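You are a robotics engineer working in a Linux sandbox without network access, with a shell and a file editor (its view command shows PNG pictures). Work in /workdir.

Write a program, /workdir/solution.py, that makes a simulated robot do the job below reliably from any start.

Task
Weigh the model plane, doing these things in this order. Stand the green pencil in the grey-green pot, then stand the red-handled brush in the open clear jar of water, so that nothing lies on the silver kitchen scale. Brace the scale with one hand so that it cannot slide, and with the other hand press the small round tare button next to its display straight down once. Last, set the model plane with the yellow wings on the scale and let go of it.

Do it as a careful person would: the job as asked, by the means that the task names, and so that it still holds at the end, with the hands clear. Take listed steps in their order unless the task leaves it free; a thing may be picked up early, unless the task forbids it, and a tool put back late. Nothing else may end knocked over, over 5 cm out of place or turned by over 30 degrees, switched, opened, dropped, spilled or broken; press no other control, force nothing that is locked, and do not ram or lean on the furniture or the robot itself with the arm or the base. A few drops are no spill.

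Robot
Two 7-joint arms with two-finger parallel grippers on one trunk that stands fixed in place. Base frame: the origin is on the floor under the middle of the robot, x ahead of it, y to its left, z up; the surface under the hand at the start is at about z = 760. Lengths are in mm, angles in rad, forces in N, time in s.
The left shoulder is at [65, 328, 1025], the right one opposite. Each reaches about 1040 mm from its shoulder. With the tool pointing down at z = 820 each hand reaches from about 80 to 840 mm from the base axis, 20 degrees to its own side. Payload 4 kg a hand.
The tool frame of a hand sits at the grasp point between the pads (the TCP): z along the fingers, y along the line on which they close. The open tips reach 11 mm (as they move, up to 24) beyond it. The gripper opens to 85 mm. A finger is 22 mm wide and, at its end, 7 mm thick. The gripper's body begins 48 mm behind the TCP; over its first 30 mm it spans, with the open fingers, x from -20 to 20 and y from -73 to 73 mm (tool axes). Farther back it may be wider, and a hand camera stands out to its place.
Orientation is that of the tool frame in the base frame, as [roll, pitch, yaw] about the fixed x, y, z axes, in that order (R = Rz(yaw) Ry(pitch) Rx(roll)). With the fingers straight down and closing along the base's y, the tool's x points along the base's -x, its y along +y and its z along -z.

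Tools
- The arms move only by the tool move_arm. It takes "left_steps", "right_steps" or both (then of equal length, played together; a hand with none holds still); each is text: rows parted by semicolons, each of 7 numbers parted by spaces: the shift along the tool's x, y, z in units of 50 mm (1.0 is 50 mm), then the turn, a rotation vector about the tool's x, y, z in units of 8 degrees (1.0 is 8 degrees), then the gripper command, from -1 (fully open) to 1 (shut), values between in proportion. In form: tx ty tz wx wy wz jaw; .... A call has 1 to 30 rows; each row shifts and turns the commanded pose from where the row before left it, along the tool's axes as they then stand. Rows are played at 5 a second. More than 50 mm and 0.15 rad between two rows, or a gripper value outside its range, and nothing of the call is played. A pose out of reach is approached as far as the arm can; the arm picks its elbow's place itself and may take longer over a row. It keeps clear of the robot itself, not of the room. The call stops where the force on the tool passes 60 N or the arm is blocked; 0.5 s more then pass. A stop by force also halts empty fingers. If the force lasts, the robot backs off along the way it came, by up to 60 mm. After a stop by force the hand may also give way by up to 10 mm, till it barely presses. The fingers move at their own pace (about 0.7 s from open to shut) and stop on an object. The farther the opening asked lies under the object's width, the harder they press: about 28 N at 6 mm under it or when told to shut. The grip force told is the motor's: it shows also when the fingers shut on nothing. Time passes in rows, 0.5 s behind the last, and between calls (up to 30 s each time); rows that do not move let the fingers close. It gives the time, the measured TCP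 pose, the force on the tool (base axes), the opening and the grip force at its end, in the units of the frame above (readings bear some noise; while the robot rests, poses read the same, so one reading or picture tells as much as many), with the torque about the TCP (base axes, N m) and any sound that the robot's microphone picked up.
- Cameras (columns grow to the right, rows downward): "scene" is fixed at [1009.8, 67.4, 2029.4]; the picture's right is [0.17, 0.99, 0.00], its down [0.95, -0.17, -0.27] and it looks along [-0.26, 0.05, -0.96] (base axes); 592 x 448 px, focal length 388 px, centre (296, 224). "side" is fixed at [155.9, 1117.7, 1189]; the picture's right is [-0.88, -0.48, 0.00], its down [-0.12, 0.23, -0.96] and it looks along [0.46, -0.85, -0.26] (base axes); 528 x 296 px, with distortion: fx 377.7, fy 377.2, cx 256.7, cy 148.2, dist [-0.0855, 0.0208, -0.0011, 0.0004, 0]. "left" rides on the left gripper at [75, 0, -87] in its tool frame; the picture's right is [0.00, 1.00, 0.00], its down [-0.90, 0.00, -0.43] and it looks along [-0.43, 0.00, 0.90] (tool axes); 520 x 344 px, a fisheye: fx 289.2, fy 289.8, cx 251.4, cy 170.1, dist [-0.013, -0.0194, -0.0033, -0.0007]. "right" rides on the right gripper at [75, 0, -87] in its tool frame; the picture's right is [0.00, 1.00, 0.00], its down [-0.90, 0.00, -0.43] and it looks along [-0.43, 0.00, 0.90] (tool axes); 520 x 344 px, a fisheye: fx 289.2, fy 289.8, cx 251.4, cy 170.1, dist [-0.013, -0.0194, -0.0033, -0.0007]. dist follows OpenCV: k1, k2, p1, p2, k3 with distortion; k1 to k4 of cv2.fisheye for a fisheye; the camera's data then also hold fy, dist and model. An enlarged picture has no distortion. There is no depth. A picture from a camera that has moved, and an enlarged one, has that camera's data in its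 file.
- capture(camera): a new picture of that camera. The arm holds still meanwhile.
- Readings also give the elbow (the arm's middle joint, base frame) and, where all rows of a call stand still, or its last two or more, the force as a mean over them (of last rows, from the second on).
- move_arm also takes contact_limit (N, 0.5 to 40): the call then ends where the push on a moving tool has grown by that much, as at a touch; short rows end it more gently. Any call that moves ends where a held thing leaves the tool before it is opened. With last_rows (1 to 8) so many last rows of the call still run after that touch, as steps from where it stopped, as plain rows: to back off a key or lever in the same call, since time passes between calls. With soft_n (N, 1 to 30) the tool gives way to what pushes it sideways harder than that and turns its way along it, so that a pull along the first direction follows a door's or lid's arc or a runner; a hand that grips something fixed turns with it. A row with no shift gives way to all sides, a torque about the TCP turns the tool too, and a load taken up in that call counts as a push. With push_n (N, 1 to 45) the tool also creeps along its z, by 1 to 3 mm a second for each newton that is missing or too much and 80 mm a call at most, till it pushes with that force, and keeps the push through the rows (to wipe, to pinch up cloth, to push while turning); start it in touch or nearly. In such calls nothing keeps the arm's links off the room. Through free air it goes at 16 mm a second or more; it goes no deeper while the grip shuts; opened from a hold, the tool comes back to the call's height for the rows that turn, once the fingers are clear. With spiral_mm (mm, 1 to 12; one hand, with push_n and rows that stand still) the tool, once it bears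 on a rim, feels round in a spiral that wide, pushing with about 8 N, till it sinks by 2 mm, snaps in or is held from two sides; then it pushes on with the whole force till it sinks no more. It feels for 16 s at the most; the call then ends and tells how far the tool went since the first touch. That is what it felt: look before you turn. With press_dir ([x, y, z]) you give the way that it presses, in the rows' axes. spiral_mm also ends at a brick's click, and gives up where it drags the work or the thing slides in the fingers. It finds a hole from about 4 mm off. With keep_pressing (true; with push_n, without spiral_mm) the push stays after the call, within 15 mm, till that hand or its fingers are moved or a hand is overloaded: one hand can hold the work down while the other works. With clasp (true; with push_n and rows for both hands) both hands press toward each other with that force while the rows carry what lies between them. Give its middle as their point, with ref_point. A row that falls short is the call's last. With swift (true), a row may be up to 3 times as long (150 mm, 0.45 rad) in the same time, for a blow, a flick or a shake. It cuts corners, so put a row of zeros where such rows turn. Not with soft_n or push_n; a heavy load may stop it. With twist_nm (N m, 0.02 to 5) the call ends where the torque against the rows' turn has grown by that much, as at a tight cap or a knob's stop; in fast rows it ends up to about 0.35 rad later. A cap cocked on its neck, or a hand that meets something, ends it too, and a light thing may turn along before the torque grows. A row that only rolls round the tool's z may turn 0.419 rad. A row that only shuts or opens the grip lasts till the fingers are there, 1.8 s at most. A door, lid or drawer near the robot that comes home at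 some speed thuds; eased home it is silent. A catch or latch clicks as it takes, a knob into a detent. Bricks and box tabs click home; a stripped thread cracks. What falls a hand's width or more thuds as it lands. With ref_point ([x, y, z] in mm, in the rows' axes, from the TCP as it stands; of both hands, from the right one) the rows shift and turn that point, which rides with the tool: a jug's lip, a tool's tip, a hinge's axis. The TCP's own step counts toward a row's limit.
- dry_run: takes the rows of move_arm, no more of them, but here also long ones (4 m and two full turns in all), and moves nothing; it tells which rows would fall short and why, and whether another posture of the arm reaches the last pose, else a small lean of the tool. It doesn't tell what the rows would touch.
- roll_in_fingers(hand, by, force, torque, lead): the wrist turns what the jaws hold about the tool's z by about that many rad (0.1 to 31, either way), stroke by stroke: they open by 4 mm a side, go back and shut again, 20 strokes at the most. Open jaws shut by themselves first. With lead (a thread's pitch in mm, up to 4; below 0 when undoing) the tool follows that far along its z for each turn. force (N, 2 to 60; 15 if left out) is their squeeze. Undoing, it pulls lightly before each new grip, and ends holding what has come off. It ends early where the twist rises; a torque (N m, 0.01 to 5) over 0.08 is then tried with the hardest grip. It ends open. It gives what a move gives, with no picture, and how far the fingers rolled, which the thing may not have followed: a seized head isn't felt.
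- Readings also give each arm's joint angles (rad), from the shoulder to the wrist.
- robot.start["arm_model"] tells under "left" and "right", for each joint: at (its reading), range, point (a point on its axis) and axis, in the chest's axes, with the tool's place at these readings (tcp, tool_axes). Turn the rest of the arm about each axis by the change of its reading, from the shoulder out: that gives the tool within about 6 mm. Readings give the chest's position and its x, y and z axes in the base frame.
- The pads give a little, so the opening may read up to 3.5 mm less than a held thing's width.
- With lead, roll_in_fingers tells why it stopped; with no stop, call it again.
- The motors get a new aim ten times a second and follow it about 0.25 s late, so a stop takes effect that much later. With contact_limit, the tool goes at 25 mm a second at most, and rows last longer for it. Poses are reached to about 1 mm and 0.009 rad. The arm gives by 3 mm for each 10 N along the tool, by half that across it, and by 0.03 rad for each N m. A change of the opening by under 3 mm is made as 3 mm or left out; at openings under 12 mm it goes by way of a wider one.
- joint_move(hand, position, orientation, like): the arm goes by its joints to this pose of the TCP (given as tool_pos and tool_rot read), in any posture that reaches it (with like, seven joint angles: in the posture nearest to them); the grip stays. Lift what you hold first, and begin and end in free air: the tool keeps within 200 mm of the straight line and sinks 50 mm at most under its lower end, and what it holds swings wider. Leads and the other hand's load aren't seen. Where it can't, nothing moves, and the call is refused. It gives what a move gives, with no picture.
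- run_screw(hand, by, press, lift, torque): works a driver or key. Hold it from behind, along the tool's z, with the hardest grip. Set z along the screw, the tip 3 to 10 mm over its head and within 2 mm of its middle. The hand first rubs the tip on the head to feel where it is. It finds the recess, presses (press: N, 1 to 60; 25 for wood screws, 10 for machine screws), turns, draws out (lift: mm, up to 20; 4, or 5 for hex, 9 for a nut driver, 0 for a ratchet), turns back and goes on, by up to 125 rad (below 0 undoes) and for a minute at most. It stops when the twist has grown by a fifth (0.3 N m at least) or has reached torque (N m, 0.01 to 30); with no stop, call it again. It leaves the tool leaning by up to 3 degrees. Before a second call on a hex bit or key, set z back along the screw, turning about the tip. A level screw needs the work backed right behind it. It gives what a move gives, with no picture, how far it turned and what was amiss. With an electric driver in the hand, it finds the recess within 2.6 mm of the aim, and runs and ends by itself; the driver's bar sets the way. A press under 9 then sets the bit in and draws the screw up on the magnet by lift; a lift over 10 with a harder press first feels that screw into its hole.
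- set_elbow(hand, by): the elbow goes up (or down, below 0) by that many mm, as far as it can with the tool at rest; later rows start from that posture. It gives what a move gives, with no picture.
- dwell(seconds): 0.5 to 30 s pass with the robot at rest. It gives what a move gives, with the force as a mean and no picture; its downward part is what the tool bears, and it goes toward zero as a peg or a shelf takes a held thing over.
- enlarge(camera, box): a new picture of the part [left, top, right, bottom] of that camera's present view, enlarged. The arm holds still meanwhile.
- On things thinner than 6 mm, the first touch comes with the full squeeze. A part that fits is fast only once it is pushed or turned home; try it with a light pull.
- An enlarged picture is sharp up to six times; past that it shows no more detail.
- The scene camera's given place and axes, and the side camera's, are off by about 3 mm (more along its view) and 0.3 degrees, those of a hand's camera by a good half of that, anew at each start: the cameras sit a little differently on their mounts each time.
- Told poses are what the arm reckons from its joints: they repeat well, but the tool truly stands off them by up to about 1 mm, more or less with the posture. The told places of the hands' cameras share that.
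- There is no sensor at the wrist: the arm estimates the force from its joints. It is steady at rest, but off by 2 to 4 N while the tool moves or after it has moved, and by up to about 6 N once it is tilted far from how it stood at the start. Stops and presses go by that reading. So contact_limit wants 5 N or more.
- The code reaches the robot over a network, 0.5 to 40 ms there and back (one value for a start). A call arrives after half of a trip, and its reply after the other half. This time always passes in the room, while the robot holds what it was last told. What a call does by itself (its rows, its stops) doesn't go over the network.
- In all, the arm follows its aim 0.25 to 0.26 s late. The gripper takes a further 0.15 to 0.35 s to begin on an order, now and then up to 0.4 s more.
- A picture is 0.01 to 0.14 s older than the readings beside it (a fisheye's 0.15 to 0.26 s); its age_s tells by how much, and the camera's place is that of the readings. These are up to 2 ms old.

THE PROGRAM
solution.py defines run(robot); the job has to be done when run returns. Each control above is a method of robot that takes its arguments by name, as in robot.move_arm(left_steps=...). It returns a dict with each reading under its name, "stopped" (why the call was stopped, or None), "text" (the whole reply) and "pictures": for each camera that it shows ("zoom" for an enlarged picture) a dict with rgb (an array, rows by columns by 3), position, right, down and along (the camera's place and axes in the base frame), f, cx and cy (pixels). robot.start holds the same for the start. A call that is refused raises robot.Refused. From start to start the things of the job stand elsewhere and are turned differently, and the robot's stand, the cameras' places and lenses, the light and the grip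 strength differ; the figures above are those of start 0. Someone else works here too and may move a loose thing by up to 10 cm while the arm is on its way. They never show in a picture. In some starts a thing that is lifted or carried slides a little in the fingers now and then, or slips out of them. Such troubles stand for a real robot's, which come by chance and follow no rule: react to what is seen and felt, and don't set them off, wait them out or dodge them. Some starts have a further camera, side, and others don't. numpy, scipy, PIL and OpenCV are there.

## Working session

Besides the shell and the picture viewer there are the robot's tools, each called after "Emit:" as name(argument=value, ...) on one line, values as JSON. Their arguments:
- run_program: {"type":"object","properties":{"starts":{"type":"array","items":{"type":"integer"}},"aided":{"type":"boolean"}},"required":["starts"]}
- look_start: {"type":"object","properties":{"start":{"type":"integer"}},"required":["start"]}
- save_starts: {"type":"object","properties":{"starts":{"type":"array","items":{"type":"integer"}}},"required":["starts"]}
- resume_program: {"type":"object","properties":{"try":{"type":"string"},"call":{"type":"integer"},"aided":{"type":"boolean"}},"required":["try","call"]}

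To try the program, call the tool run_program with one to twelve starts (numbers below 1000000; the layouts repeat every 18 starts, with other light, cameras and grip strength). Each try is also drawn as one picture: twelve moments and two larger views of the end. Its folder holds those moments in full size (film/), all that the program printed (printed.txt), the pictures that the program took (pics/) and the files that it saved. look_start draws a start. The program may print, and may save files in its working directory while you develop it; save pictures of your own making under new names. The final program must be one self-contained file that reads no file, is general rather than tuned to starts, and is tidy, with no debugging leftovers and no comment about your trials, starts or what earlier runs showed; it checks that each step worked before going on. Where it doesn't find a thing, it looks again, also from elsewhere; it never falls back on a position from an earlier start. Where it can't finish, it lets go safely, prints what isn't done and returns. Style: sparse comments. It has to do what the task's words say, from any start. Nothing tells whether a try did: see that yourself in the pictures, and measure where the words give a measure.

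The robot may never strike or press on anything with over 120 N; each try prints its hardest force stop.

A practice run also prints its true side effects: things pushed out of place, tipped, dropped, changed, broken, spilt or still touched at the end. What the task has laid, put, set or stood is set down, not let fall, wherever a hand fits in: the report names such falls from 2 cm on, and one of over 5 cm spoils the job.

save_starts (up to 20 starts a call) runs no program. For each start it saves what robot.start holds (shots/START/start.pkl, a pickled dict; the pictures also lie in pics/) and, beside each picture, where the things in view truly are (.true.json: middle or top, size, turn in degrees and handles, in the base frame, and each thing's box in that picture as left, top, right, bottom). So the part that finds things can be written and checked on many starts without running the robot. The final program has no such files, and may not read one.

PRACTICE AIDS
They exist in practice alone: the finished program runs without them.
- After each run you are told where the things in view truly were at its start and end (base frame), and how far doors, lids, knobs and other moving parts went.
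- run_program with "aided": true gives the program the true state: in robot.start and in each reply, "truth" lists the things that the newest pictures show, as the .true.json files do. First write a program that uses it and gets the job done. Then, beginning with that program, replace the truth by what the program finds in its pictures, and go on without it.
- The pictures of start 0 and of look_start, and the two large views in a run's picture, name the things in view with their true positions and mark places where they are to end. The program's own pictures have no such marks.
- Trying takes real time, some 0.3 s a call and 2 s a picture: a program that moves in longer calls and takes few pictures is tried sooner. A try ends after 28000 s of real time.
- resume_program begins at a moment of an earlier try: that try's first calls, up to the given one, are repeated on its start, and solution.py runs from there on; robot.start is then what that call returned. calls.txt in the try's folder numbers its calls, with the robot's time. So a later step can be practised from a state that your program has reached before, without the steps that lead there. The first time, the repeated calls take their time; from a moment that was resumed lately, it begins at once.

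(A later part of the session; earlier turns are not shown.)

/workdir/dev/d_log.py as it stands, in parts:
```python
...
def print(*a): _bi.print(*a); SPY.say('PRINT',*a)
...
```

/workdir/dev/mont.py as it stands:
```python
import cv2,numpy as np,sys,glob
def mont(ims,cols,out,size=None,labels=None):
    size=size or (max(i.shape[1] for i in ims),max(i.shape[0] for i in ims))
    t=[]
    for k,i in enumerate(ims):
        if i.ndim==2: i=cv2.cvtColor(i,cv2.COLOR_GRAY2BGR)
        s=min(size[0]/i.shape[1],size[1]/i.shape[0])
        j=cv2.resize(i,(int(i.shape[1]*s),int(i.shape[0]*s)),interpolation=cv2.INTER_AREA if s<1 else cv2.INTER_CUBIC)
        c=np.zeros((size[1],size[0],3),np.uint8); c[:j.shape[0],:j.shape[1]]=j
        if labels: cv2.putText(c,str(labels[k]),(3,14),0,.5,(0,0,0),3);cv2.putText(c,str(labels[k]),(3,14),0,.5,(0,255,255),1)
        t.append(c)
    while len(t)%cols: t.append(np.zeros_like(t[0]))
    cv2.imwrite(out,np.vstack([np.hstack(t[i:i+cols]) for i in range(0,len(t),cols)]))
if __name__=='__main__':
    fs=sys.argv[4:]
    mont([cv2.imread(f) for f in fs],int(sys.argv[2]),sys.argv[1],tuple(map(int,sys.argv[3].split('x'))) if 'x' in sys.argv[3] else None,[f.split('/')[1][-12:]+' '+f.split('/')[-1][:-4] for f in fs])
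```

View /workdir/view/m.png

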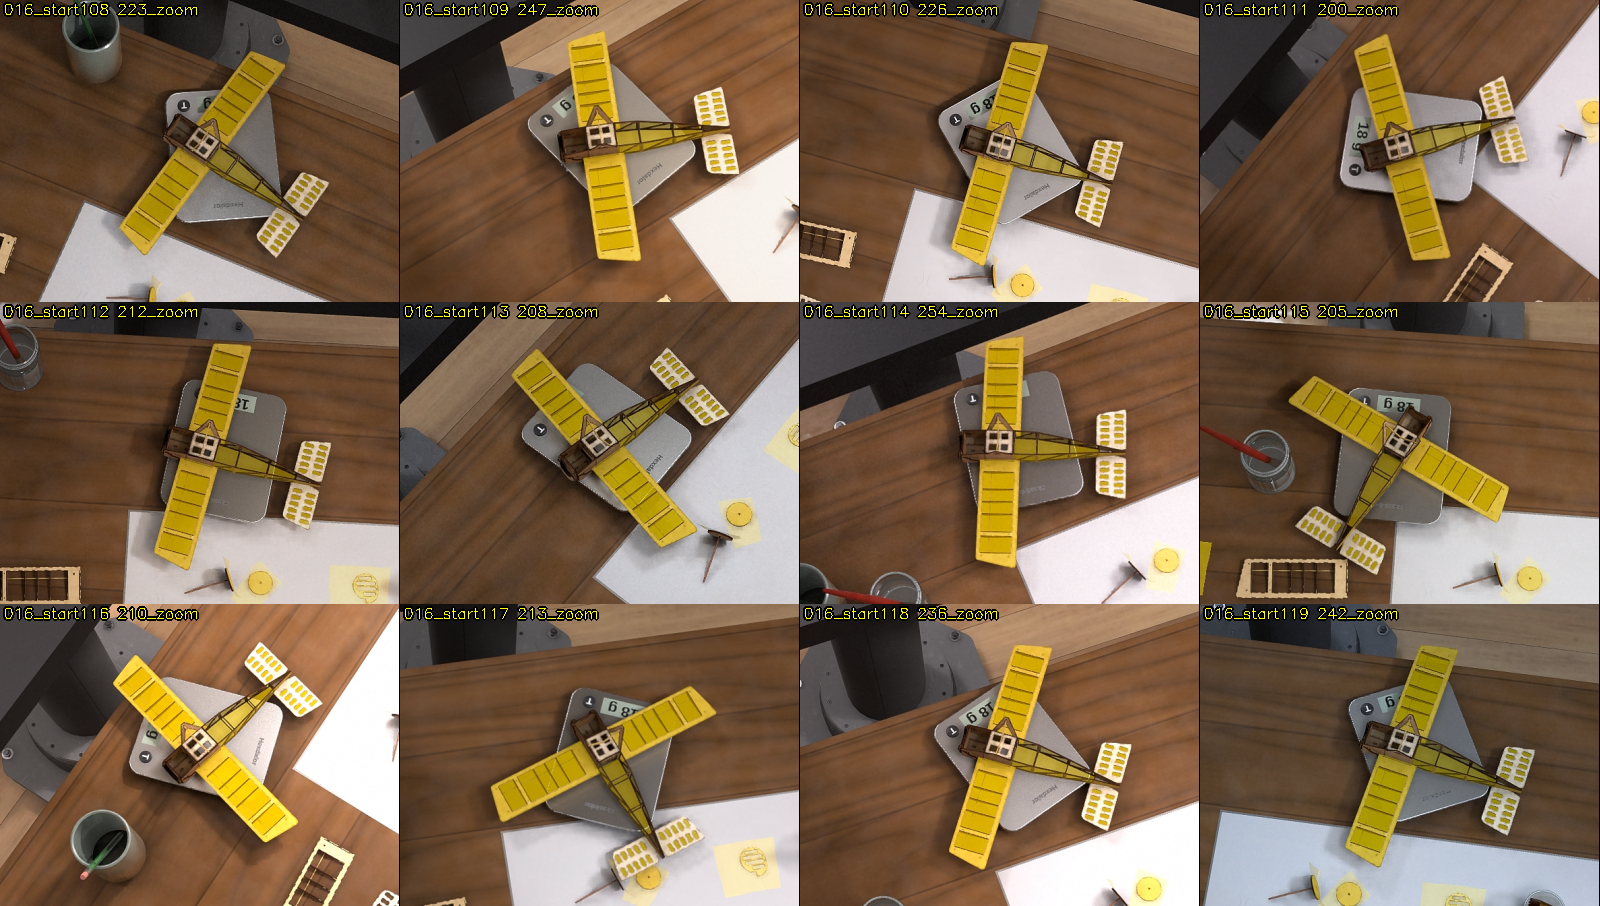

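```bash
cd /workdir && export OMP_NUM_THREADS=1 OPENBLAS_NUM_THREADS=1; cat dev/build.sh; tail -15 dev/a_motion.py | cat -A | cut -c1-100; head -5 dev/b_vision.py | cat -A | cut -c1-100; python -m pyflakes solution.py; python -m pycodestyle --max-line-length=120 solution.py | head; python - <<'E'
import json,glob
for f in sorted(glob.glob('runs/016_start119/pics/*.json'))[-40:]: print(f.split('/')[-1],end=' ')
E
```

```text
#!/bin/bash
cd /workdir/dev; cat a_motion.py b_vision.py c_job.py "$@" > ../solution.py; python3 -m py_compile ../solution.py && rm -rf ../__pycache__
        if not self.parked[hand]:$
            chain, roll = self.chain[hand], self.joints(hand)[6]$
            swing = np.sign(chain.shoulder[1]) * 1.3 * chain.signs[0]$
            postures = [np.array([swing, lift, 0, 1.6, 0, 1.5, last]) for lift in (0.1, -0.15)$
                        for last in (roll - roll.clip(-1.2, 1.2), roll.clip(-2.6, 2.6))]$
            self.take_up([Plan(rank, hand, 1, [chain.forward(q)[0]], [q], None)$
                          for rank, q in enumerate(postures)], "rest")$
            self.parked[hand] = True$
$
$
    def park_both(self):$
        """Parks the arms in whichever order leaves each a clear way."""$
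        for hand in HANDS * 2:$
            with suppress(Trouble):$
                self.park(hand)$
$
# ---------------------------------------------------------------- what the things look like$
$
# Places in a thing's frame that show a kind of evidence; edges carry their direction as a phase.$
Mark = namedtuple("Mark", "weight kind z points phases")$
154_zoom.json 155_zoom.json 156_zoom.json 157_zoom.json 158_zoom.json 159_zoom.json 160_zoom.json 161_zoom.json 162_zoom.json 163_zoom.json 164_zoom.json 165_zoom.json 166_zoom.json 167_zoom.json 169_zoom.json 176_left.json 178_left.json 189_zoom.json 190_zoom.json 191_zoom.json 192_zoom.json 193_zoom.json 194_zoom.json 195_zoom.json 196_zoom.json 197_zoom.json 198_zoom.json 199_zoom.json 200_zoom.json 201_zoom.json 202_zoom.json 204_zoom.json 209_left.json 212_left.json 218_zoom.json 221_zoom.json 234_zoom.json 240_zoom.json 241_zoom.json 242_zoom.json 
python3.13: No module named pyflakes
python3.13: No module named pycodestyle
```

```bash
cd /workdir && python - <<'E'
p='dev/a_motion.py'; s=open(p).read()
s=s.replace("self.parked[hand] = True\n\n\n    def park_both","self.parked[hand] = True\n\n    def park_both")
s=s.rstrip("\n")+"\n\n\n"
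open(p,'w').write(s)
E
dev/build.sh; diff solution.py runs/016_start119/solution.py; python - <<'E'
import ast,re
src=open('/workdir/solution.py').read()
t=ast.parse(src)
names=[n.name for n in ast.walk(t) if isinstance(n,(ast.FunctionDef,ast.ClassDef))]
names+=[x.id for n in ast.walk(t) if isinstance(n,ast.Assign) for tg in n.targets for x in ast.walk(tg) if isinstance(x,ast.Name)]
names+=[x.attr for n in ast.walk(t) if isinstance(n,ast.Assign) for tg in n.targets for x in ast.walk(tg) if isinstance(x,ast.Attribute)]
print([n for n in set(names) if len(re.findall(r'\b'+n+r'\b',src))<2], max(map(len,src.splitlines())))
E
```

```text
405a406
> 
411,412d411
< 
< 
[] 117
```

Emit:
run_program(starts=[120,121,122,123,124,125,126,127,128,129,130,131])

```text
start 120: the program ran to its end; ended at 330 s after 211 calls; force stops 0; side effects: none; picture: runs/017_start120/film.png
truly, at the start (base frame, mm): pencil middle [396.0, -16.0, 782.0], turned -100.0 degrees; brush pot middle [521.0, -286.0, 815.0], turned -91.0 degrees; model stand middle [1168.0, 411.0, 789.0], turned -59.0 degrees; dope brush middle [461.0, -22.0, 783.0], turned -100.0 degrees; rinsing jar middle [568.0, -51.0, 804.0], turned -9.0 degrees; kitchen scale middle [408.0, -18.0, 769.0], turned -100.0 degrees; kitchen scale tare button middle [327.0, -53.0, 779.0], slid to -0.0 (shut 0.0, open 2.0); model plane middle [804.0, 362.0, 793.0], turned -58.0 degrees
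truly, at the end (base frame, mm): pencil middle [520.0, -306.0, 846.0], turned 92.0 degrees; brush pot middle [521.0, -286.0, 815.0], turned -91.0 degrees; model stand middle [1168.0, 411.0, 789.0], turned -59.0 degrees; dope brush middle [568.0, -72.0, 846.0], turned 87.0 degrees; rinsing jar middle [568.0, -51.0, 804.0], turned -9.0 degrees; kitchen scale middle [408.0, -18.0, 769.0], turned -100.0 degrees; kitchen scale tare button middle [327.0, -53.0, 779.0], slid to -0.0 (shut 0.0, open 2.0); model plane middle [442.0, 1.0, 811.0], turned -47.0 degrees
truly, parts that move: kitchen scale tare button slides from 0 (shut) to 2 (open) mm: -0 at the start, -0 to 2 on the way, -0 at the end; dial turns from 0 (shut) to 355 (open) degrees: 0 at the start, 0 to 0 on the way, 0 at the end; water mister trigger turns from 0 (shut) to 20 (open) degrees: -0 at the start, -0 to -0 on the way, -0 at the end
Setback: it slipped out of the fingers.
Done: the plane lies on the tared scale.

start 121: the program ran to its end; ended at 264 s after 178 calls; force stops 0; side effects: none; picture: runs/017_start121/film.png
truly, at the start (base frame, mm): pencil middle [431.0, 78.0, 782.0], turned -102.0 degrees; brush pot middle [393.0, -182.0, 815.0], turned -73.0 degrees; model stand middle [1211.0, 235.0, 789.0], turned -151.0 degrees; dope brush middle [496.0, 69.0, 783.0], turned -102.0 degrees; rinsing jar middle [459.0, -455.0, 804.0], turned 175.0 degrees; kitchen scale middle [443.0, 76.0, 769.0], turned -102.0 degrees; kitchen scale tare button middle [361.0, 44.0, 779.0], slid to -0.0 (shut 0.0, open 2.0); model plane middle [854.0, 262.0, 793.0], turned -58.0 degrees
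truly, at the end (base frame, mm): pencil middle [381.0, -187.0, 841.0], turned 40.0 degrees; brush pot middle [393.0, -182.0, 815.0], turned -73.0 degrees; model stand middle [1211.0, 235.0, 789.0], turned -151.0 degrees; dope brush middle [460.0, -476.0, 846.0], turned 89.0 degrees; rinsing jar middle [459.0, -455.0, 804.0], turned 175.0 degrees; kitchen scale middle [443.0, 76.0, 769.0], turned -102.0 degrees; kitchen scale tare button middle [360.0, 44.0, 779.0], slid to -0.0 (shut 0.0, open 2.0); model plane middle [482.0, 100.0, 811.0], turned -47.0 degrees
truly, parts that move: kitchen scale tare button slides from 0 (shut) to 2 (open) mm: -0 at the start, -0 to 2 on the way, -0 at the end
Done: the plane lies on the tared scale.

start 122: the program ran to its end; ended at 264 s after 181 calls; force stops 0; side effects: none; picture: runs/017_start122/film.png
truly, at the start (base frame, mm): pencil middle [399.0, 265.0, 782.0], turned -64.0 degrees; brush pot middle [291.0, -296.0, 815.0], turned -58.0 degrees; model stand middle [1174.0, 382.0, 789.0], turned -161.0 degrees; dope brush middle [455.0, 298.0, 783.0], turned -64.0 degrees; rinsing jar middle [484.0, -350.0, 804.0], turned -4.0 degrees; kitchen scale middle [410.0, 270.0, 769.0], turned -64.0 degrees; kitchen scale tare button middle [365.0, 194.0, 779.0], slid to -0.0 (shut 0.0, open 2.0); model plane middle [754.0, 362.0, 793.0], turned -58.0 degrees
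truly, at the end (base frame, mm): pencil middle [282.0, -304.0, 841.0], turned 42.0 degrees; brush pot middle [291.0, -296.0, 815.0], turned -58.0 degrees; model stand middle [1174.0, 382.0, 789.0], turned -161.0 degrees; dope brush middle [487.0, -371.0, 847.0], turned 91.0 degrees; rinsing jar middle [484.0, -350.0, 804.0], turned -4.0 degrees; kitchen scale middle [410.0, 270.0, 769.0], turned -64.0 degrees; kitchen scale tare button middle [365.0, 194.0, 779.0], slid to -0.0 (shut 0.0, open 2.0); model plane middle [413.0, 308.0, 811.0], turned 22.0 degrees
truly, parts that move: kitchen scale tare button slides from 0 (shut) to 2 (open) mm: -0 at the start, -0 to 2 on the way, -0 at the end; water mister trigger turns from 0 (shut) to 20 (open) degrees: -0 at the start, -0 to -0 on the way, -0 at the end; dial turns from 0 (shut) to 355 (open) degrees: 0 at the start, 0 to 0 on the way, 0 at the end
Done: the plane lies on the tared scale.

start 123: the program ran to its end; ended at 270 s after 175 calls; force stops 0; side effects: none; picture: runs/017_start123/film.png
truly, at the start (base frame, mm): pencil middle [381.0, 141.0, 782.0], turned -98.0 degrees; brush pot middle [442.0, -434.0, 815.0], turned 22.0 degrees; model stand middle [1157.0, 373.0, 789.0], turned -34.0 degrees; dope brush middle [446.0, 136.0, 783.0], turned -98.0 degrees; rinsing jar middle [464.0, -300.0, 804.0], turned -147.0 degrees; kitchen scale middle [393.0, 139.0, 769.0], turned -98.0 degrees; kitchen scale tare button middle [313.0, 101.0, 779.0], slid to -0.0 (shut 0.0, open 2.0); model plane middle [754.0, 262.0, 793.0], turned -58.0 degrees
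truly, at the end (base frame, mm): pencil middle [447.0, -446.0, 841.0], turned 94.0 degrees; brush pot middle [442.0, -434.0, 815.0], turned 22.0 degrees; model stand middle [1157.0, 373.0, 789.0], turned -34.0 degrees; dope brush middle [459.0, -320.0, 846.0], turned 74.0 degrees; rinsing jar middle [464.0, -300.0, 804.0], turned -147.0 degrees; kitchen scale middle [393.0, 139.0, 769.0], turned -98.0 degrees; kitchen scale tare button middle [313.0, 101.0, 779.0], slid to -0.0 (shut 0.0, open 2.0); model plane middle [440.0, 157.0, 811.0], turned -60.0 degrees
truly, parts that move: kitchen scale tare button slides from 0 (shut) to 2 (open) mm: -0 at the start, -0 to 2 on the way, -0 at the end; dial turns from 0 (shut) to 355 (open) degrees: 0 at the start, 0 to 0 on the way, 0 at the end; water mister trigger turns from 0 (shut) to 20 (open) degrees: -0 at the start, -0 to -0 on the way, -0 at the end
Done: the plane lies on the tared scale.

start 124: the program ran to its end; ended at 263 s after 180 calls; force stops 0; side effects: none; picture: runs/017_start124/film.png
truly, at the start (base frame, mm): pencil middle [396.0, 177.0, 782.0], turned -82.0 degrees; brush pot middle [354.0, -150.0, 815.0], turned -178.0 degrees; model stand middle [1099.0, 254.0, 789.0], turned 42.0 degrees; dope brush middle [460.0, 191.0, 783.0], turned -82.0 degrees; rinsing jar middle [365.0, -326.0, 804.0], turned 43.0 degrees; kitchen scale middle [408.0, 179.0, 769.0], turned -82.0 degrees; kitchen scale tare button middle [342.0, 121.0, 779.0], slid to -0.0 (shut 0.0, open 2.0); model plane middle [754.0, 262.0, 793.0], turned -58.0 degrees; paste glass middle [607.0, 399.0, 788.0], turned -90.0 degrees; rudder middle [605.0, 297.0, 761.0], turned -88.0 degrees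; tissue square middle [611.0, 289.0, 761.0], its own corners [[574.0, 332.0, 760.0], [575.0, 247.0, 760.0], [649.0, 250.0, 760.0], [646.0, 327.0, 760.0]], 100% lying open; paste brush middle [634.0, 521.0, 799.0], turned -101.0 degrees; wheel middle [606.0, 153.0, 761.0], turned -70.0 degrees; tissue scrap middle [605.0, 109.0, 780.0], its own corners [[578.0, 96.0, 793.0], [630.0, 113.0, 801.0], [629.0, 127.0, 768.0], [579.0, 111.0, 761.0]], 41% lying open; tissue scrap middle [614.0, 146.0, 762.0], its own corners [[603.0, 182.0, 762.0], [574.0, 149.0, 761.0], [631.0, 112.0, 760.0], [650.0, 142.0, 761.0]], 100% lying open; wheel on a stick middle [607.0, 108.0, 776.0], turned 17.0 degrees
truly, at the end (base frame, mm): pencil middle [348.0, -161.0, 841.0], turned 48.0 degrees; brush pot middle [354.0, -150.0, 815.0], turned -178.0 degrees; model stand middle [1099.0, 254.0, 789.0], turned 42.0 degrees; dope brush middle [358.0, -346.0, 846.0], turned 75.0 degrees; rinsing jar middle [365.0, -326.0, 804.0], turned 43.0 degrees; kitchen scale middle [408.0, 179.0, 769.0], turned -82.0 degrees; kitchen scale tare button middle [342.0, 121.0, 779.0], slid to -0.0 (shut 0.0, open 2.0); model plane middle [425.0, 217.0, 811.0], turned 0.0 degrees
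truly, parts that move: kitchen scale tare button slides from 0 (shut) to 2 (open) mm: -0 at the start, -0 to 2 on the way, -0 at the end
Done: the plane lies on the tared scale.

start 125: the program ran to its end; ended at 269 s after 168 calls; force stops 0; side effects: none; picture: runs/017_start125/film.png
truly, at the start (base frame, mm): pencil middle [473.0, 213.0, 782.0], turned -89.0 degrees; brush pot middle [499.0, -260.0, 815.0], turned -63.0 degrees; model stand middle [1204.0, 352.0, 789.0], turned -96.0 degrees; dope brush middle [538.0, 219.0, 783.0], turned -89.0 degrees; rinsing jar middle [471.0, -380.0, 804.0], turned -56.0 degrees; kitchen scale middle [485.0, 213.0, 769.0], turned -89.0 degrees; kitchen scale tare button middle [413.0, 162.0, 779.0], slid to -0.0 (shut 0.0, open 2.0); model plane middle [804.0, 262.0, 793.0], turned -58.0 degrees; paste glass middle [657.0, 399.0, 788.0], turned -90.0 degrees; rudder middle [655.0, 297.0, 761.0], turned -88.0 degrees; tissue square middle [661.0, 289.0, 761.0], its own corners [[624.0, 332.0, 760.0], [625.0, 247.0, 760.0], [699.0, 250.0, 760.0], [696.0, 327.0, 760.0]], 100% lying open; wheel middle [656.0, 153.0, 761.0], turned -70.0 degrees; tissue scrap middle [655.0, 109.0, 780.0], its own corners [[628.0, 96.0, 793.0], [680.0, 113.0, 801.0], [679.0, 127.0, 768.0], [629.0, 111.0, 761.0]], 41% lying open; tissue scrap middle [664.0, 146.0, 762.0], its own corners [[653.0, 182.0, 762.0], [624.0, 149.0, 761.0], [681.0, 112.0, 760.0], [700.0, 142.0, 761.0]], 100% lying open; paste brush middle [684.0, 521.0, 799.0], turned -101.0 degrees; wheel on a stick middle [657.0, 108.0, 776.0], turned 17.0 degrees
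truly, at the end (base frame, mm): pencil middle [495.0, -271.0, 841.0], turned 73.0 degrees; brush pot middle [499.0, -260.0, 815.0], turned -63.0 degrees; model stand middle [1204.0, 352.0, 789.0], turned -96.0 degrees; dope brush middle [472.0, -401.0, 846.0], turned 87.0 degrees; rinsing jar middle [471.0, -380.0, 804.0], turned -56.0 degrees; kitchen scale middle [485.0, 213.0, 769.0], turned -88.0 degrees; kitchen scale tare button middle [413.0, 162.0, 779.0], slid to -0.0 (shut 0.0, open 2.0); model plane middle [534.0, 221.0, 811.0], turned -70.0 degrees
truly, parts that move: kitchen scale tare button slides from 0 (shut) to 2 (open) mm: -0 at the start, -0 to 2 on the way, -0 at the end; water mister trigger turns from 0 (shut) to 20 (open) degrees: -0 at the start, -0 to -0 on the way, -0 at the end; dial turns from 0 (shut) to 355 (open) degrees: 0 at the start, 0 to 0 on the way, 0 at the end
Done: the plane lies on the tared scale.

start 126: the program ran to its end; ended at 271 s after 164 calls; force stops 0; side effects: none; picture: runs/017_start126/film.png
truly, at the start (base frame, mm): pencil middle [419.0, 213.0, 782.0], turned -63.0 degrees; brush pot middle [364.0, -4.0, 815.0], turned 45.0 degrees; model stand middle [1178.0, 428.0, 789.0], turned 66.0 degrees; dope brush middle [475.0, 248.0, 783.0], turned -63.0 degrees; rinsing jar middle [523.0, -120.0, 804.0], turned 104.0 degrees; kitchen scale middle [430.0, 219.0, 769.0], turned -63.0 degrees; kitchen scale tare button middle [387.0, 142.0, 779.0], slid to -0.0 (shut 0.0, open 2.0); model plane middle [804.0, 362.0, 793.0], turned -58.0 degrees
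truly, at the end (base frame, mm): pencil middle [354.0, -12.0, 841.0], turned 49.0 degrees; brush pot middle [364.0, -4.0, 815.0], turned 45.0 degrees; model stand middle [1178.0, 428.0, 789.0], turned 66.0 degrees; dope brush middle [517.0, -140.0, 847.0], turned 76.0 degrees; rinsing jar middle [523.0, -120.0, 804.0], turned 104.0 degrees; kitchen scale middle [430.0, 219.0, 769.0], turned -63.0 degrees; kitchen scale tare button middle [387.0, 142.0, 779.0], slid to -0.0 (shut 0.0, open 2.0); model plane middle [449.0, 260.0, 811.0], turned -12.0 degrees
truly, parts that move: kitchen scale tare button slides from 0 (shut) to 2 (open) mm: -0 at the start, -0 to 2 on the way, -0 at the end; water mister trigger turns from 0 (shut) to 20 (open) degrees: -0 at the start, -0 to -0 on the way, -0 at the end; dial turns from 0 (shut) to 355 (open) degrees: 0 at the start, 0 to 0 on the way, 0 at the end
Done: the plane lies on the tared scale.

start 127: the program ran to its end; ended at 280 s after 194 calls; force stops 0; side effects: none; picture: runs/017_start127/film.png
truly, at the start (base frame, mm): pencil middle [469.0, 1.0, 782.0], turned -81.0 degrees; brush pot middle [568.0, -305.0, 815.0], turned -113.0 degrees; model stand middle [1188.0, 275.0, 789.0], turned -20.0 degrees; dope brush middle [533.0, 16.0, 783.0], turned -81.0 degrees; rinsing jar middle [380.0, -269.0, 804.0], turned -37.0 degrees; kitchen scale middle [481.0, 3.0, 769.0], turned -81.0 degrees; kitchen scale tare button middle [416.0, -57.0, 779.0], slid to -0.0 (shut 0.0, open 2.0); model plane middle [804.0, 362.0, 793.0], turned -58.0 degrees
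truly, at the end (base frame, mm): pencil middle [581.0, -319.0, 846.0], turned 139.0 degrees; brush pot middle [568.0, -305.0, 815.0], turned -113.0 degrees; model stand middle [1188.0, 275.0, 789.0], turned -20.0 degrees; dope brush middle [370.0, -287.0, 846.0], turned 61.0 degrees; rinsing jar middle [380.0, -269.0, 804.0], turned -37.0 degrees; kitchen scale middle [481.0, 3.0, 769.0], turned -81.0 degrees; kitchen scale tare button middle [416.0, -57.0, 779.0], slid to -0.0 (shut 0.0, open 2.0); model plane middle [510.0, 26.0, 811.0], turned -36.0 degrees
truly, parts that move: kitchen scale tare button slides from 0 (shut) to 2 (open) mm: -0 at the start, -0 to 2 on the way, -0 at the end; water mister trigger turns from 0 (shut) to 20 (open) degrees: -0 at the start, -0 to -0 on the way, -0 at the end; dial turns from 0 (shut) to 355 (open) degrees: 0 at the start, 0 to 0 on the way, 0 at the end
Done: the plane lies on the tared scale.

start 128: the program ran to its end; ended at 266 s after 187 calls; force stops 0; side effects: none; picture: runs/017_start128/film.png
truly, at the start (base frame, mm): pencil middle [462.0, 173.0, 782.0], turned -45.0 degrees; brush pot middle [469.0, -336.0, 815.0], turned -141.0 degrees; model stand middle [1193.0, 270.0, 789.0], turned 143.0 degrees; dope brush middle [504.0, 223.0, 783.0], turned -45.0 degrees; rinsing jar middle [355.0, -277.0, 804.0], turned 99.0 degrees; kitchen scale middle [470.0, 182.0, 769.0], turned -45.0 degrees; kitchen scale tare button middle [453.0, 95.0, 779.0], slid to -0.0 (shut 0.0, open 2.0); model plane middle [804.0, 362.0, 793.0], turned -58.0 degrees; tissue scrap middle [655.0, 209.0, 780.0], its own corners [[628.0, 196.0, 793.0], [680.0, 213.0, 801.0], [679.0, 227.0, 768.0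], [629.0, 211.0, 761.0]], 41% lying open; wheel on a stick middle [657.0, 208.0, 776.0], turned 17.0 degrees; wheel middle [656.0, 253.0, 761.0], turned -70.0 degrees; tissue scrap middle [664.0, 246.0, 762.0], its own corners [[653.0, 282.0, 762.0], [624.0, 249.0, 761.0], [681.0, 212.0, 760.0], [700.0, 242.0, 761.0]], 100% lying open; tissue square middle [661.0, 389.0, 761.0], its own corners [[624.0, 432.0, 760.0], [625.0, 347.0, 760.0], [699.0, 350.0, 760.0], [696.0, 427.0, 760.0]], 100% lying open; rudder middle [655.0, 398.0, 761.0], turned -88.0 degrees; paste glass middle [657.0, 499.0, 788.0], turned -90.0 degrees
truly, at the end (base frame, mm): pencil middle [462.0, -346.0, 841.0], turned 66.0 degrees; brush pot middle [469.0, -336.0, 815.0], turned -141.0 degrees; model stand middle [1193.0, 270.0, 789.0], turned 143.0 degrees; dope brush middle [342.0, -293.0, 846.0], turned 58.0 degrees; rinsing jar middle [355.0, -277.0, 804.0], turned 99.0 degrees; kitchen scale middle [470.0, 182.0, 769.0], turned -45.0 degrees; kitchen scale tare button middle [453.0, 95.0, 779.0], slid to -0.0 (shut 0.0, open 2.0); model plane middle [479.0, 224.0, 811.0], turned -1.0 degrees
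truly, parts that move: kitchen scale tare button slides from 0 (shut) to 2 (open) mm: -0 at the start, -0 to 2 on the way, -0 at the end; water mister trigger turns from 0 (shut) to 20 (open) degrees: -0 at the start, -0 to -0 on the way, -0 at the end
Done: the plane lies on the tared scale.

start 129: the program ran to its end; ended at 282 s after 183 calls; force stops 0; side effects: none; picture: runs/017_start129/film.png
truly, at the start (base frame, mm): pencil middle [420.0, 45.0, 782.0], turned -60.0 degrees; brush pot middle [524.0, -246.0, 815.0], turned -49.0 degrees; model stand middle [1152.0, 224.0, 789.0], turned 148.0 degrees; dope brush middle [473.0, 82.0, 783.0], turned -60.0 degrees; rinsing jar middle [466.0, -352.0, 804.0], turned 93.0 degrees; kitchen scale middle [430.0, 51.0, 769.0], turned -60.0 degrees; kitchen scale tare button middle [391.0, -28.0, 779.0], slid to -0.0 (shut 0.0, open 2.0); model plane middle [754.0, 362.0, 793.0], turned -58.0 degrees
truly, at the end (base frame, mm): pencil middle [530.0, -256.0, 841.0], turned 121.0 degrees; brush pot middle [524.0, -246.0, 815.0], turned -49.0 degrees; model stand middle [1152.0, 224.0, 789.0], turned 148.0 degrees; dope brush middle [483.0, -363.0, 846.0], turned 151.0 degrees; rinsing jar middle [466.0, -352.0, 804.0], turned 93.0 degrees; kitchen scale middle [430.0, 51.0, 769.0], turned -60.0 degrees; kitchen scale tare button middle [391.0, -28.0, 779.0], slid to -0.0 (shut 0.0, open 2.0); model plane middle [462.0, 87.0, 811.0], turned -36.0 degrees
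truly, parts that move: kitchen scale tare button slides from 0 (shut) to 2 (open) mm: -0 at the start, -0 to 2 on the way, -0 at the end; water mister trigger turns from 0 (shut) to 20 (open) degrees: -0 at the start, -0 to -0 on the way, -0 at the end; dial turns from 0 (shut) to 355 (open) degrees: 0 at the start, 0 to 0 on the way, 0 at the end
Done: the plane lies on the tared scale.

start 130: the program ran to its end; ended at 260 s after 173 calls; force stops 0; side effects: none; picture: runs/017_start130/film.png
truly, at the start (base frame, mm): pencil middle [411.0, 96.0, 782.0], turned -99.0 degrees; brush pot middle [400.0, -466.0, 815.0], turned 102.0 degrees; model stand middle [1106.0, 397.0, 789.0], turned -26.0 degrees; dope brush middle [476.0, 90.0, 783.0], turned -99.0 degrees; rinsing jar middle [314.0, -203.0, 804.0], turned -162.0 degrees; kitchen scale middle [423.0, 94.0, 769.0], turned -99.0 degrees; kitchen scale tare button middle [342.0, 58.0, 779.0], slid to -0.0 (shut 0.0, open 2.0); model plane middle [754.0, 262.0, 793.0], turned -58.0 degrees; wing frame middle [630.0, -170.0, 762.0], turned -86.0 degrees; wing tissue middle [620.0, -375.0, 760.0], its own corners [[588.0, -285.0, 760.0], [578.0, -460.0, 760.0], [652.0, -464.0, 760.0], [662.0, -289.0, 760.0]], 100% lying open; tissue scrap middle [605.0, 109.0, 780.0], its own corners [[578.0, 96.0, 793.0], [630.0, 113.0, 801.0], [629.0, 127.0, 768.0], [579.0, 111.0, 761.0]], 41% lying open; wheel on a stick middle [607.0, 108.0, 776.0], turned 17.0 degrees
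truly, at the end (base frame, mm): pencil middle [402.0, -478.0, 841.0], turned 90.0 degrees; brush pot middle [400.0, -466.0, 815.0], turned 102.0 degrees; model stand middle [1106.0, 397.0, 789.0], turned -26.0 degrees; dope brush middle [299.0, -217.0, 846.0], turned 43.0 degrees; rinsing jar middle [314.0, -203.0, 804.0], turned -162.0 degrees; kitchen scale middle [423.0, 94.0, 769.0], turned -99.0 degrees; kitchen scale tare button middle [342.0, 58.0, 779.0], slid to -0.0 (shut 0.0, open 2.0); model plane middle [471.0, 105.0, 811.0], turned -70.0 degrees
truly, parts that move: kitchen scale tare button slides from 0 (shut) to 2 (open) mm: -0 at the start, -0 to 2 on the way, -0 at the end
Done: the plane lies on the tared scale.

start 131: the program ran to its end; ended at 270 s after 177 calls; force stops 0; side effects: none; picture: runs/017_start131/film.png
truly, at the start (base frame, mm): pencil middle [443.0, 176.0, 782.0], turned -89.0 degrees; brush pot middle [585.0, -374.0, 815.0], turned -6.0 degrees; model stand middle [1188.0, 404.0, 789.0], turned 48.0 degrees; dope brush middle [508.0, 182.0, 783.0], turned -89.0 degrees; rinsing jar middle [403.0, -380.0, 804.0], turned 17.0 degrees; kitchen scale middle [455.0, 176.0, 769.0], turned -89.0 degrees; kitchen scale tare button middle [382.0, 126.0, 779.0], slid to -0.0 (shut 0.0, open 2.0); model plane middle [804.0, 312.0, 793.0], turned -58.0 degrees; wing frame middle [680.0, -120.0, 762.0], turned -86.0 degrees
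truly, at the end (base frame, mm): pencil middle [591.0, -384.0, 841.0], turned 101.0 degrees; brush pot middle [585.0, -374.0, 815.0], turned -6.0 degrees; model stand middle [1188.0, 404.0, 789.0], turned 48.0 degrees; dope brush middle [396.0, -400.0, 846.0], turned 75.0 degrees; rinsing jar middle [403.0, -380.0, 804.0], turned 17.0 degrees; kitchen scale middle [455.0, 176.0, 769.0], turned -89.0 degrees; kitchen scale tare button middle [382.0, 126.0, 779.0], slid to -0.0 (shut 0.0, open 2.0); model plane middle [497.0, 192.0, 811.0], turned -59.0 degrees
truly, parts that move: kitchen scale tare button slides from 0 (shut) to 2 (open) mm: -0 at the start, -0 to 2 on the way, -0 at the end; dial turns from 0 (shut) to 355 (open) degrees: 0 at the start, 0 to 0 on the way, 0 at the end
Done: the plane lies on the tared scale.
```

```bash
cd /workdir && export OMP_NUM_THREADS=1 OPENBLAS_NUM_THREADS=1; for s in $(seq 120 131); do ls runs/017_start$s/pics/*zoom.png | tail -1; done > /tmp/l.txt; python dev/mont.py view/m.png 4 400x302 $(cat /tmp/l.txt); awk '{printf "%s:%s:%s ", $1,$2,substr($4,1,1)}' runs/017_start120/calls.txt
```

```text
1:3.3:j 2:6.4:j 3:11.8:j 4:11.8:e 5:12.3:e 6:12.3:e 7:13.0:e 8:13.0:e 9:13.1:e 10:18.7:e 11:19.1:e 12:22.2:e 13:29.8:m 14:33.2:j 15:38.1:j 16:43.0:j 17:43.0:c 18:44.6:m 19:44.6:c 20:46.6:m 21:47.7:m 22:48.8:m 23:49.7:m 24:51.2:m 25:52.7:m 26:54.2:m 27:57.2:j 28:60.1:j 29:64.3:j 30:64.3:e 31:64.4:e 32:64.5:e 33:68.5:j 34:68.5:e 35:68.5:e 36:71.4:j 37:71.4:e 38:71.5:e 39:71.5:e 40:71.6:e 41:71.6:e 42:72.1:e 43:72.4:e 44:75.5:e 45:86.9:j 46:90.1:j 47:92.9:j 48:92.9:c 49:94.5:m 50:94.5:c 51:96.5:m 52:97.6:m 53:98.7:m 54:99.6:m 55:101.1:m 56:102.6:m 57:112.2:j 58:113.1:m 59:113.1:e 60:113.1:e 61:114.9:m 62:114.9:e 63:115.0:e 64:119.2:m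 65:119.2:e 66:119.3:e 67:119.3:e 68:119.4:e 69:119.4:e 70:119.4:e 71:120.8:m 72:123.1:m 73:126.3:j 74:129.2:j 75:133.4:j 76:133.5:e 77:133.6:e 78:133.6:e 79:133.7:e 80:133.7:e 81:133.8:e 82:133.8:e 83:133.8:e 84:133.9:e 85:133.9:e 86:134.0:e 87:134.0:e 88:134.5:e 89:134.9:e 90:139.5:e 91:152.6:j 92:156.1:j 93:159.5:j 94:159.5:c 95:161.1:m 96:161.1:c 97:163.1:m 98:164.2:m 99:165.3:m 100:166.4:m 101:167.3:m 102:168.8:m 103:170.3:m 104:180.8:j 105:181.7:m 106:181.7:e 107:181.8:e 108:183.6:m 109:183.6:e 110:183.6:e 111:187.2:m 112:187.2:e 113:188.8:m 114:190.7:m 115:193.4:j 116:195.9:j 117:201.8:j 118:201.8:e 119:201.9:e 120:201.9:e 121:202.0:e 122:202.0:e 123:202.1:e 124:202.1:e 125:202.2:e 126:202.2:e 127:202.3:e 128:202.4:e 129:202.4:e 130:202.8:e 131:204.7:m 132:206.6:m 133:210.5:j 134:213.4:j 135:213.4:c 136:215.0:m 137:215.0:c 138:215.2:c 139:217.5:m 140:218.6:m 141:219.7:m 142:221.8:m 143:227.2:j 144:232.5:j 145:232.5:c 146:234.8:m 147:236.1:m 148:237.0:m 149:237.9:m 150:238.8:m 151:240.1:m 152:243.6:d 153:247.0:j 154:250.3:j 155:251.4:m 156:254.5:j 157:257.4:j 158:257.4:e 159:257.4:e 160:257.5:e 161:257.5:e 162:257.6:e 163:257.7:e 164:257.7:e 165:257.8:e 166:258.4:e 167:258.8:e 168:267.2:e 169:267.9:e 170:269.7:m 171:271.6:m 172:274.3:j 173:277.2:j 174:281.0:j 175:281.0:c 176:283.7:m 177:283.7:c 178:284.8:m 179:286.9:m 180:288.9:m 181:290.0:m 182:291.7:m 183:291.7:e 184:298.3:m 185:300.0:m 186:300.0:e 187:301.3:m 188:302.4:m 189:303.5:m 190:304.6:m 191:305.7:m 192:306.8:m 193:307.9:m 194:309.1:m 195:310.1:m 196:311.2:m 197:312.4:m 198:312.4:e 199:314.3:m 200:316.0:m 201:319.6:j 202:323.2:j 203:327.4:j 204:327.4:e 205:327.6:e 206:328.0:e 207:328.5:e 208:328.9:e 209:329.2:e 210:329.7:e 211:330.1:e 
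```

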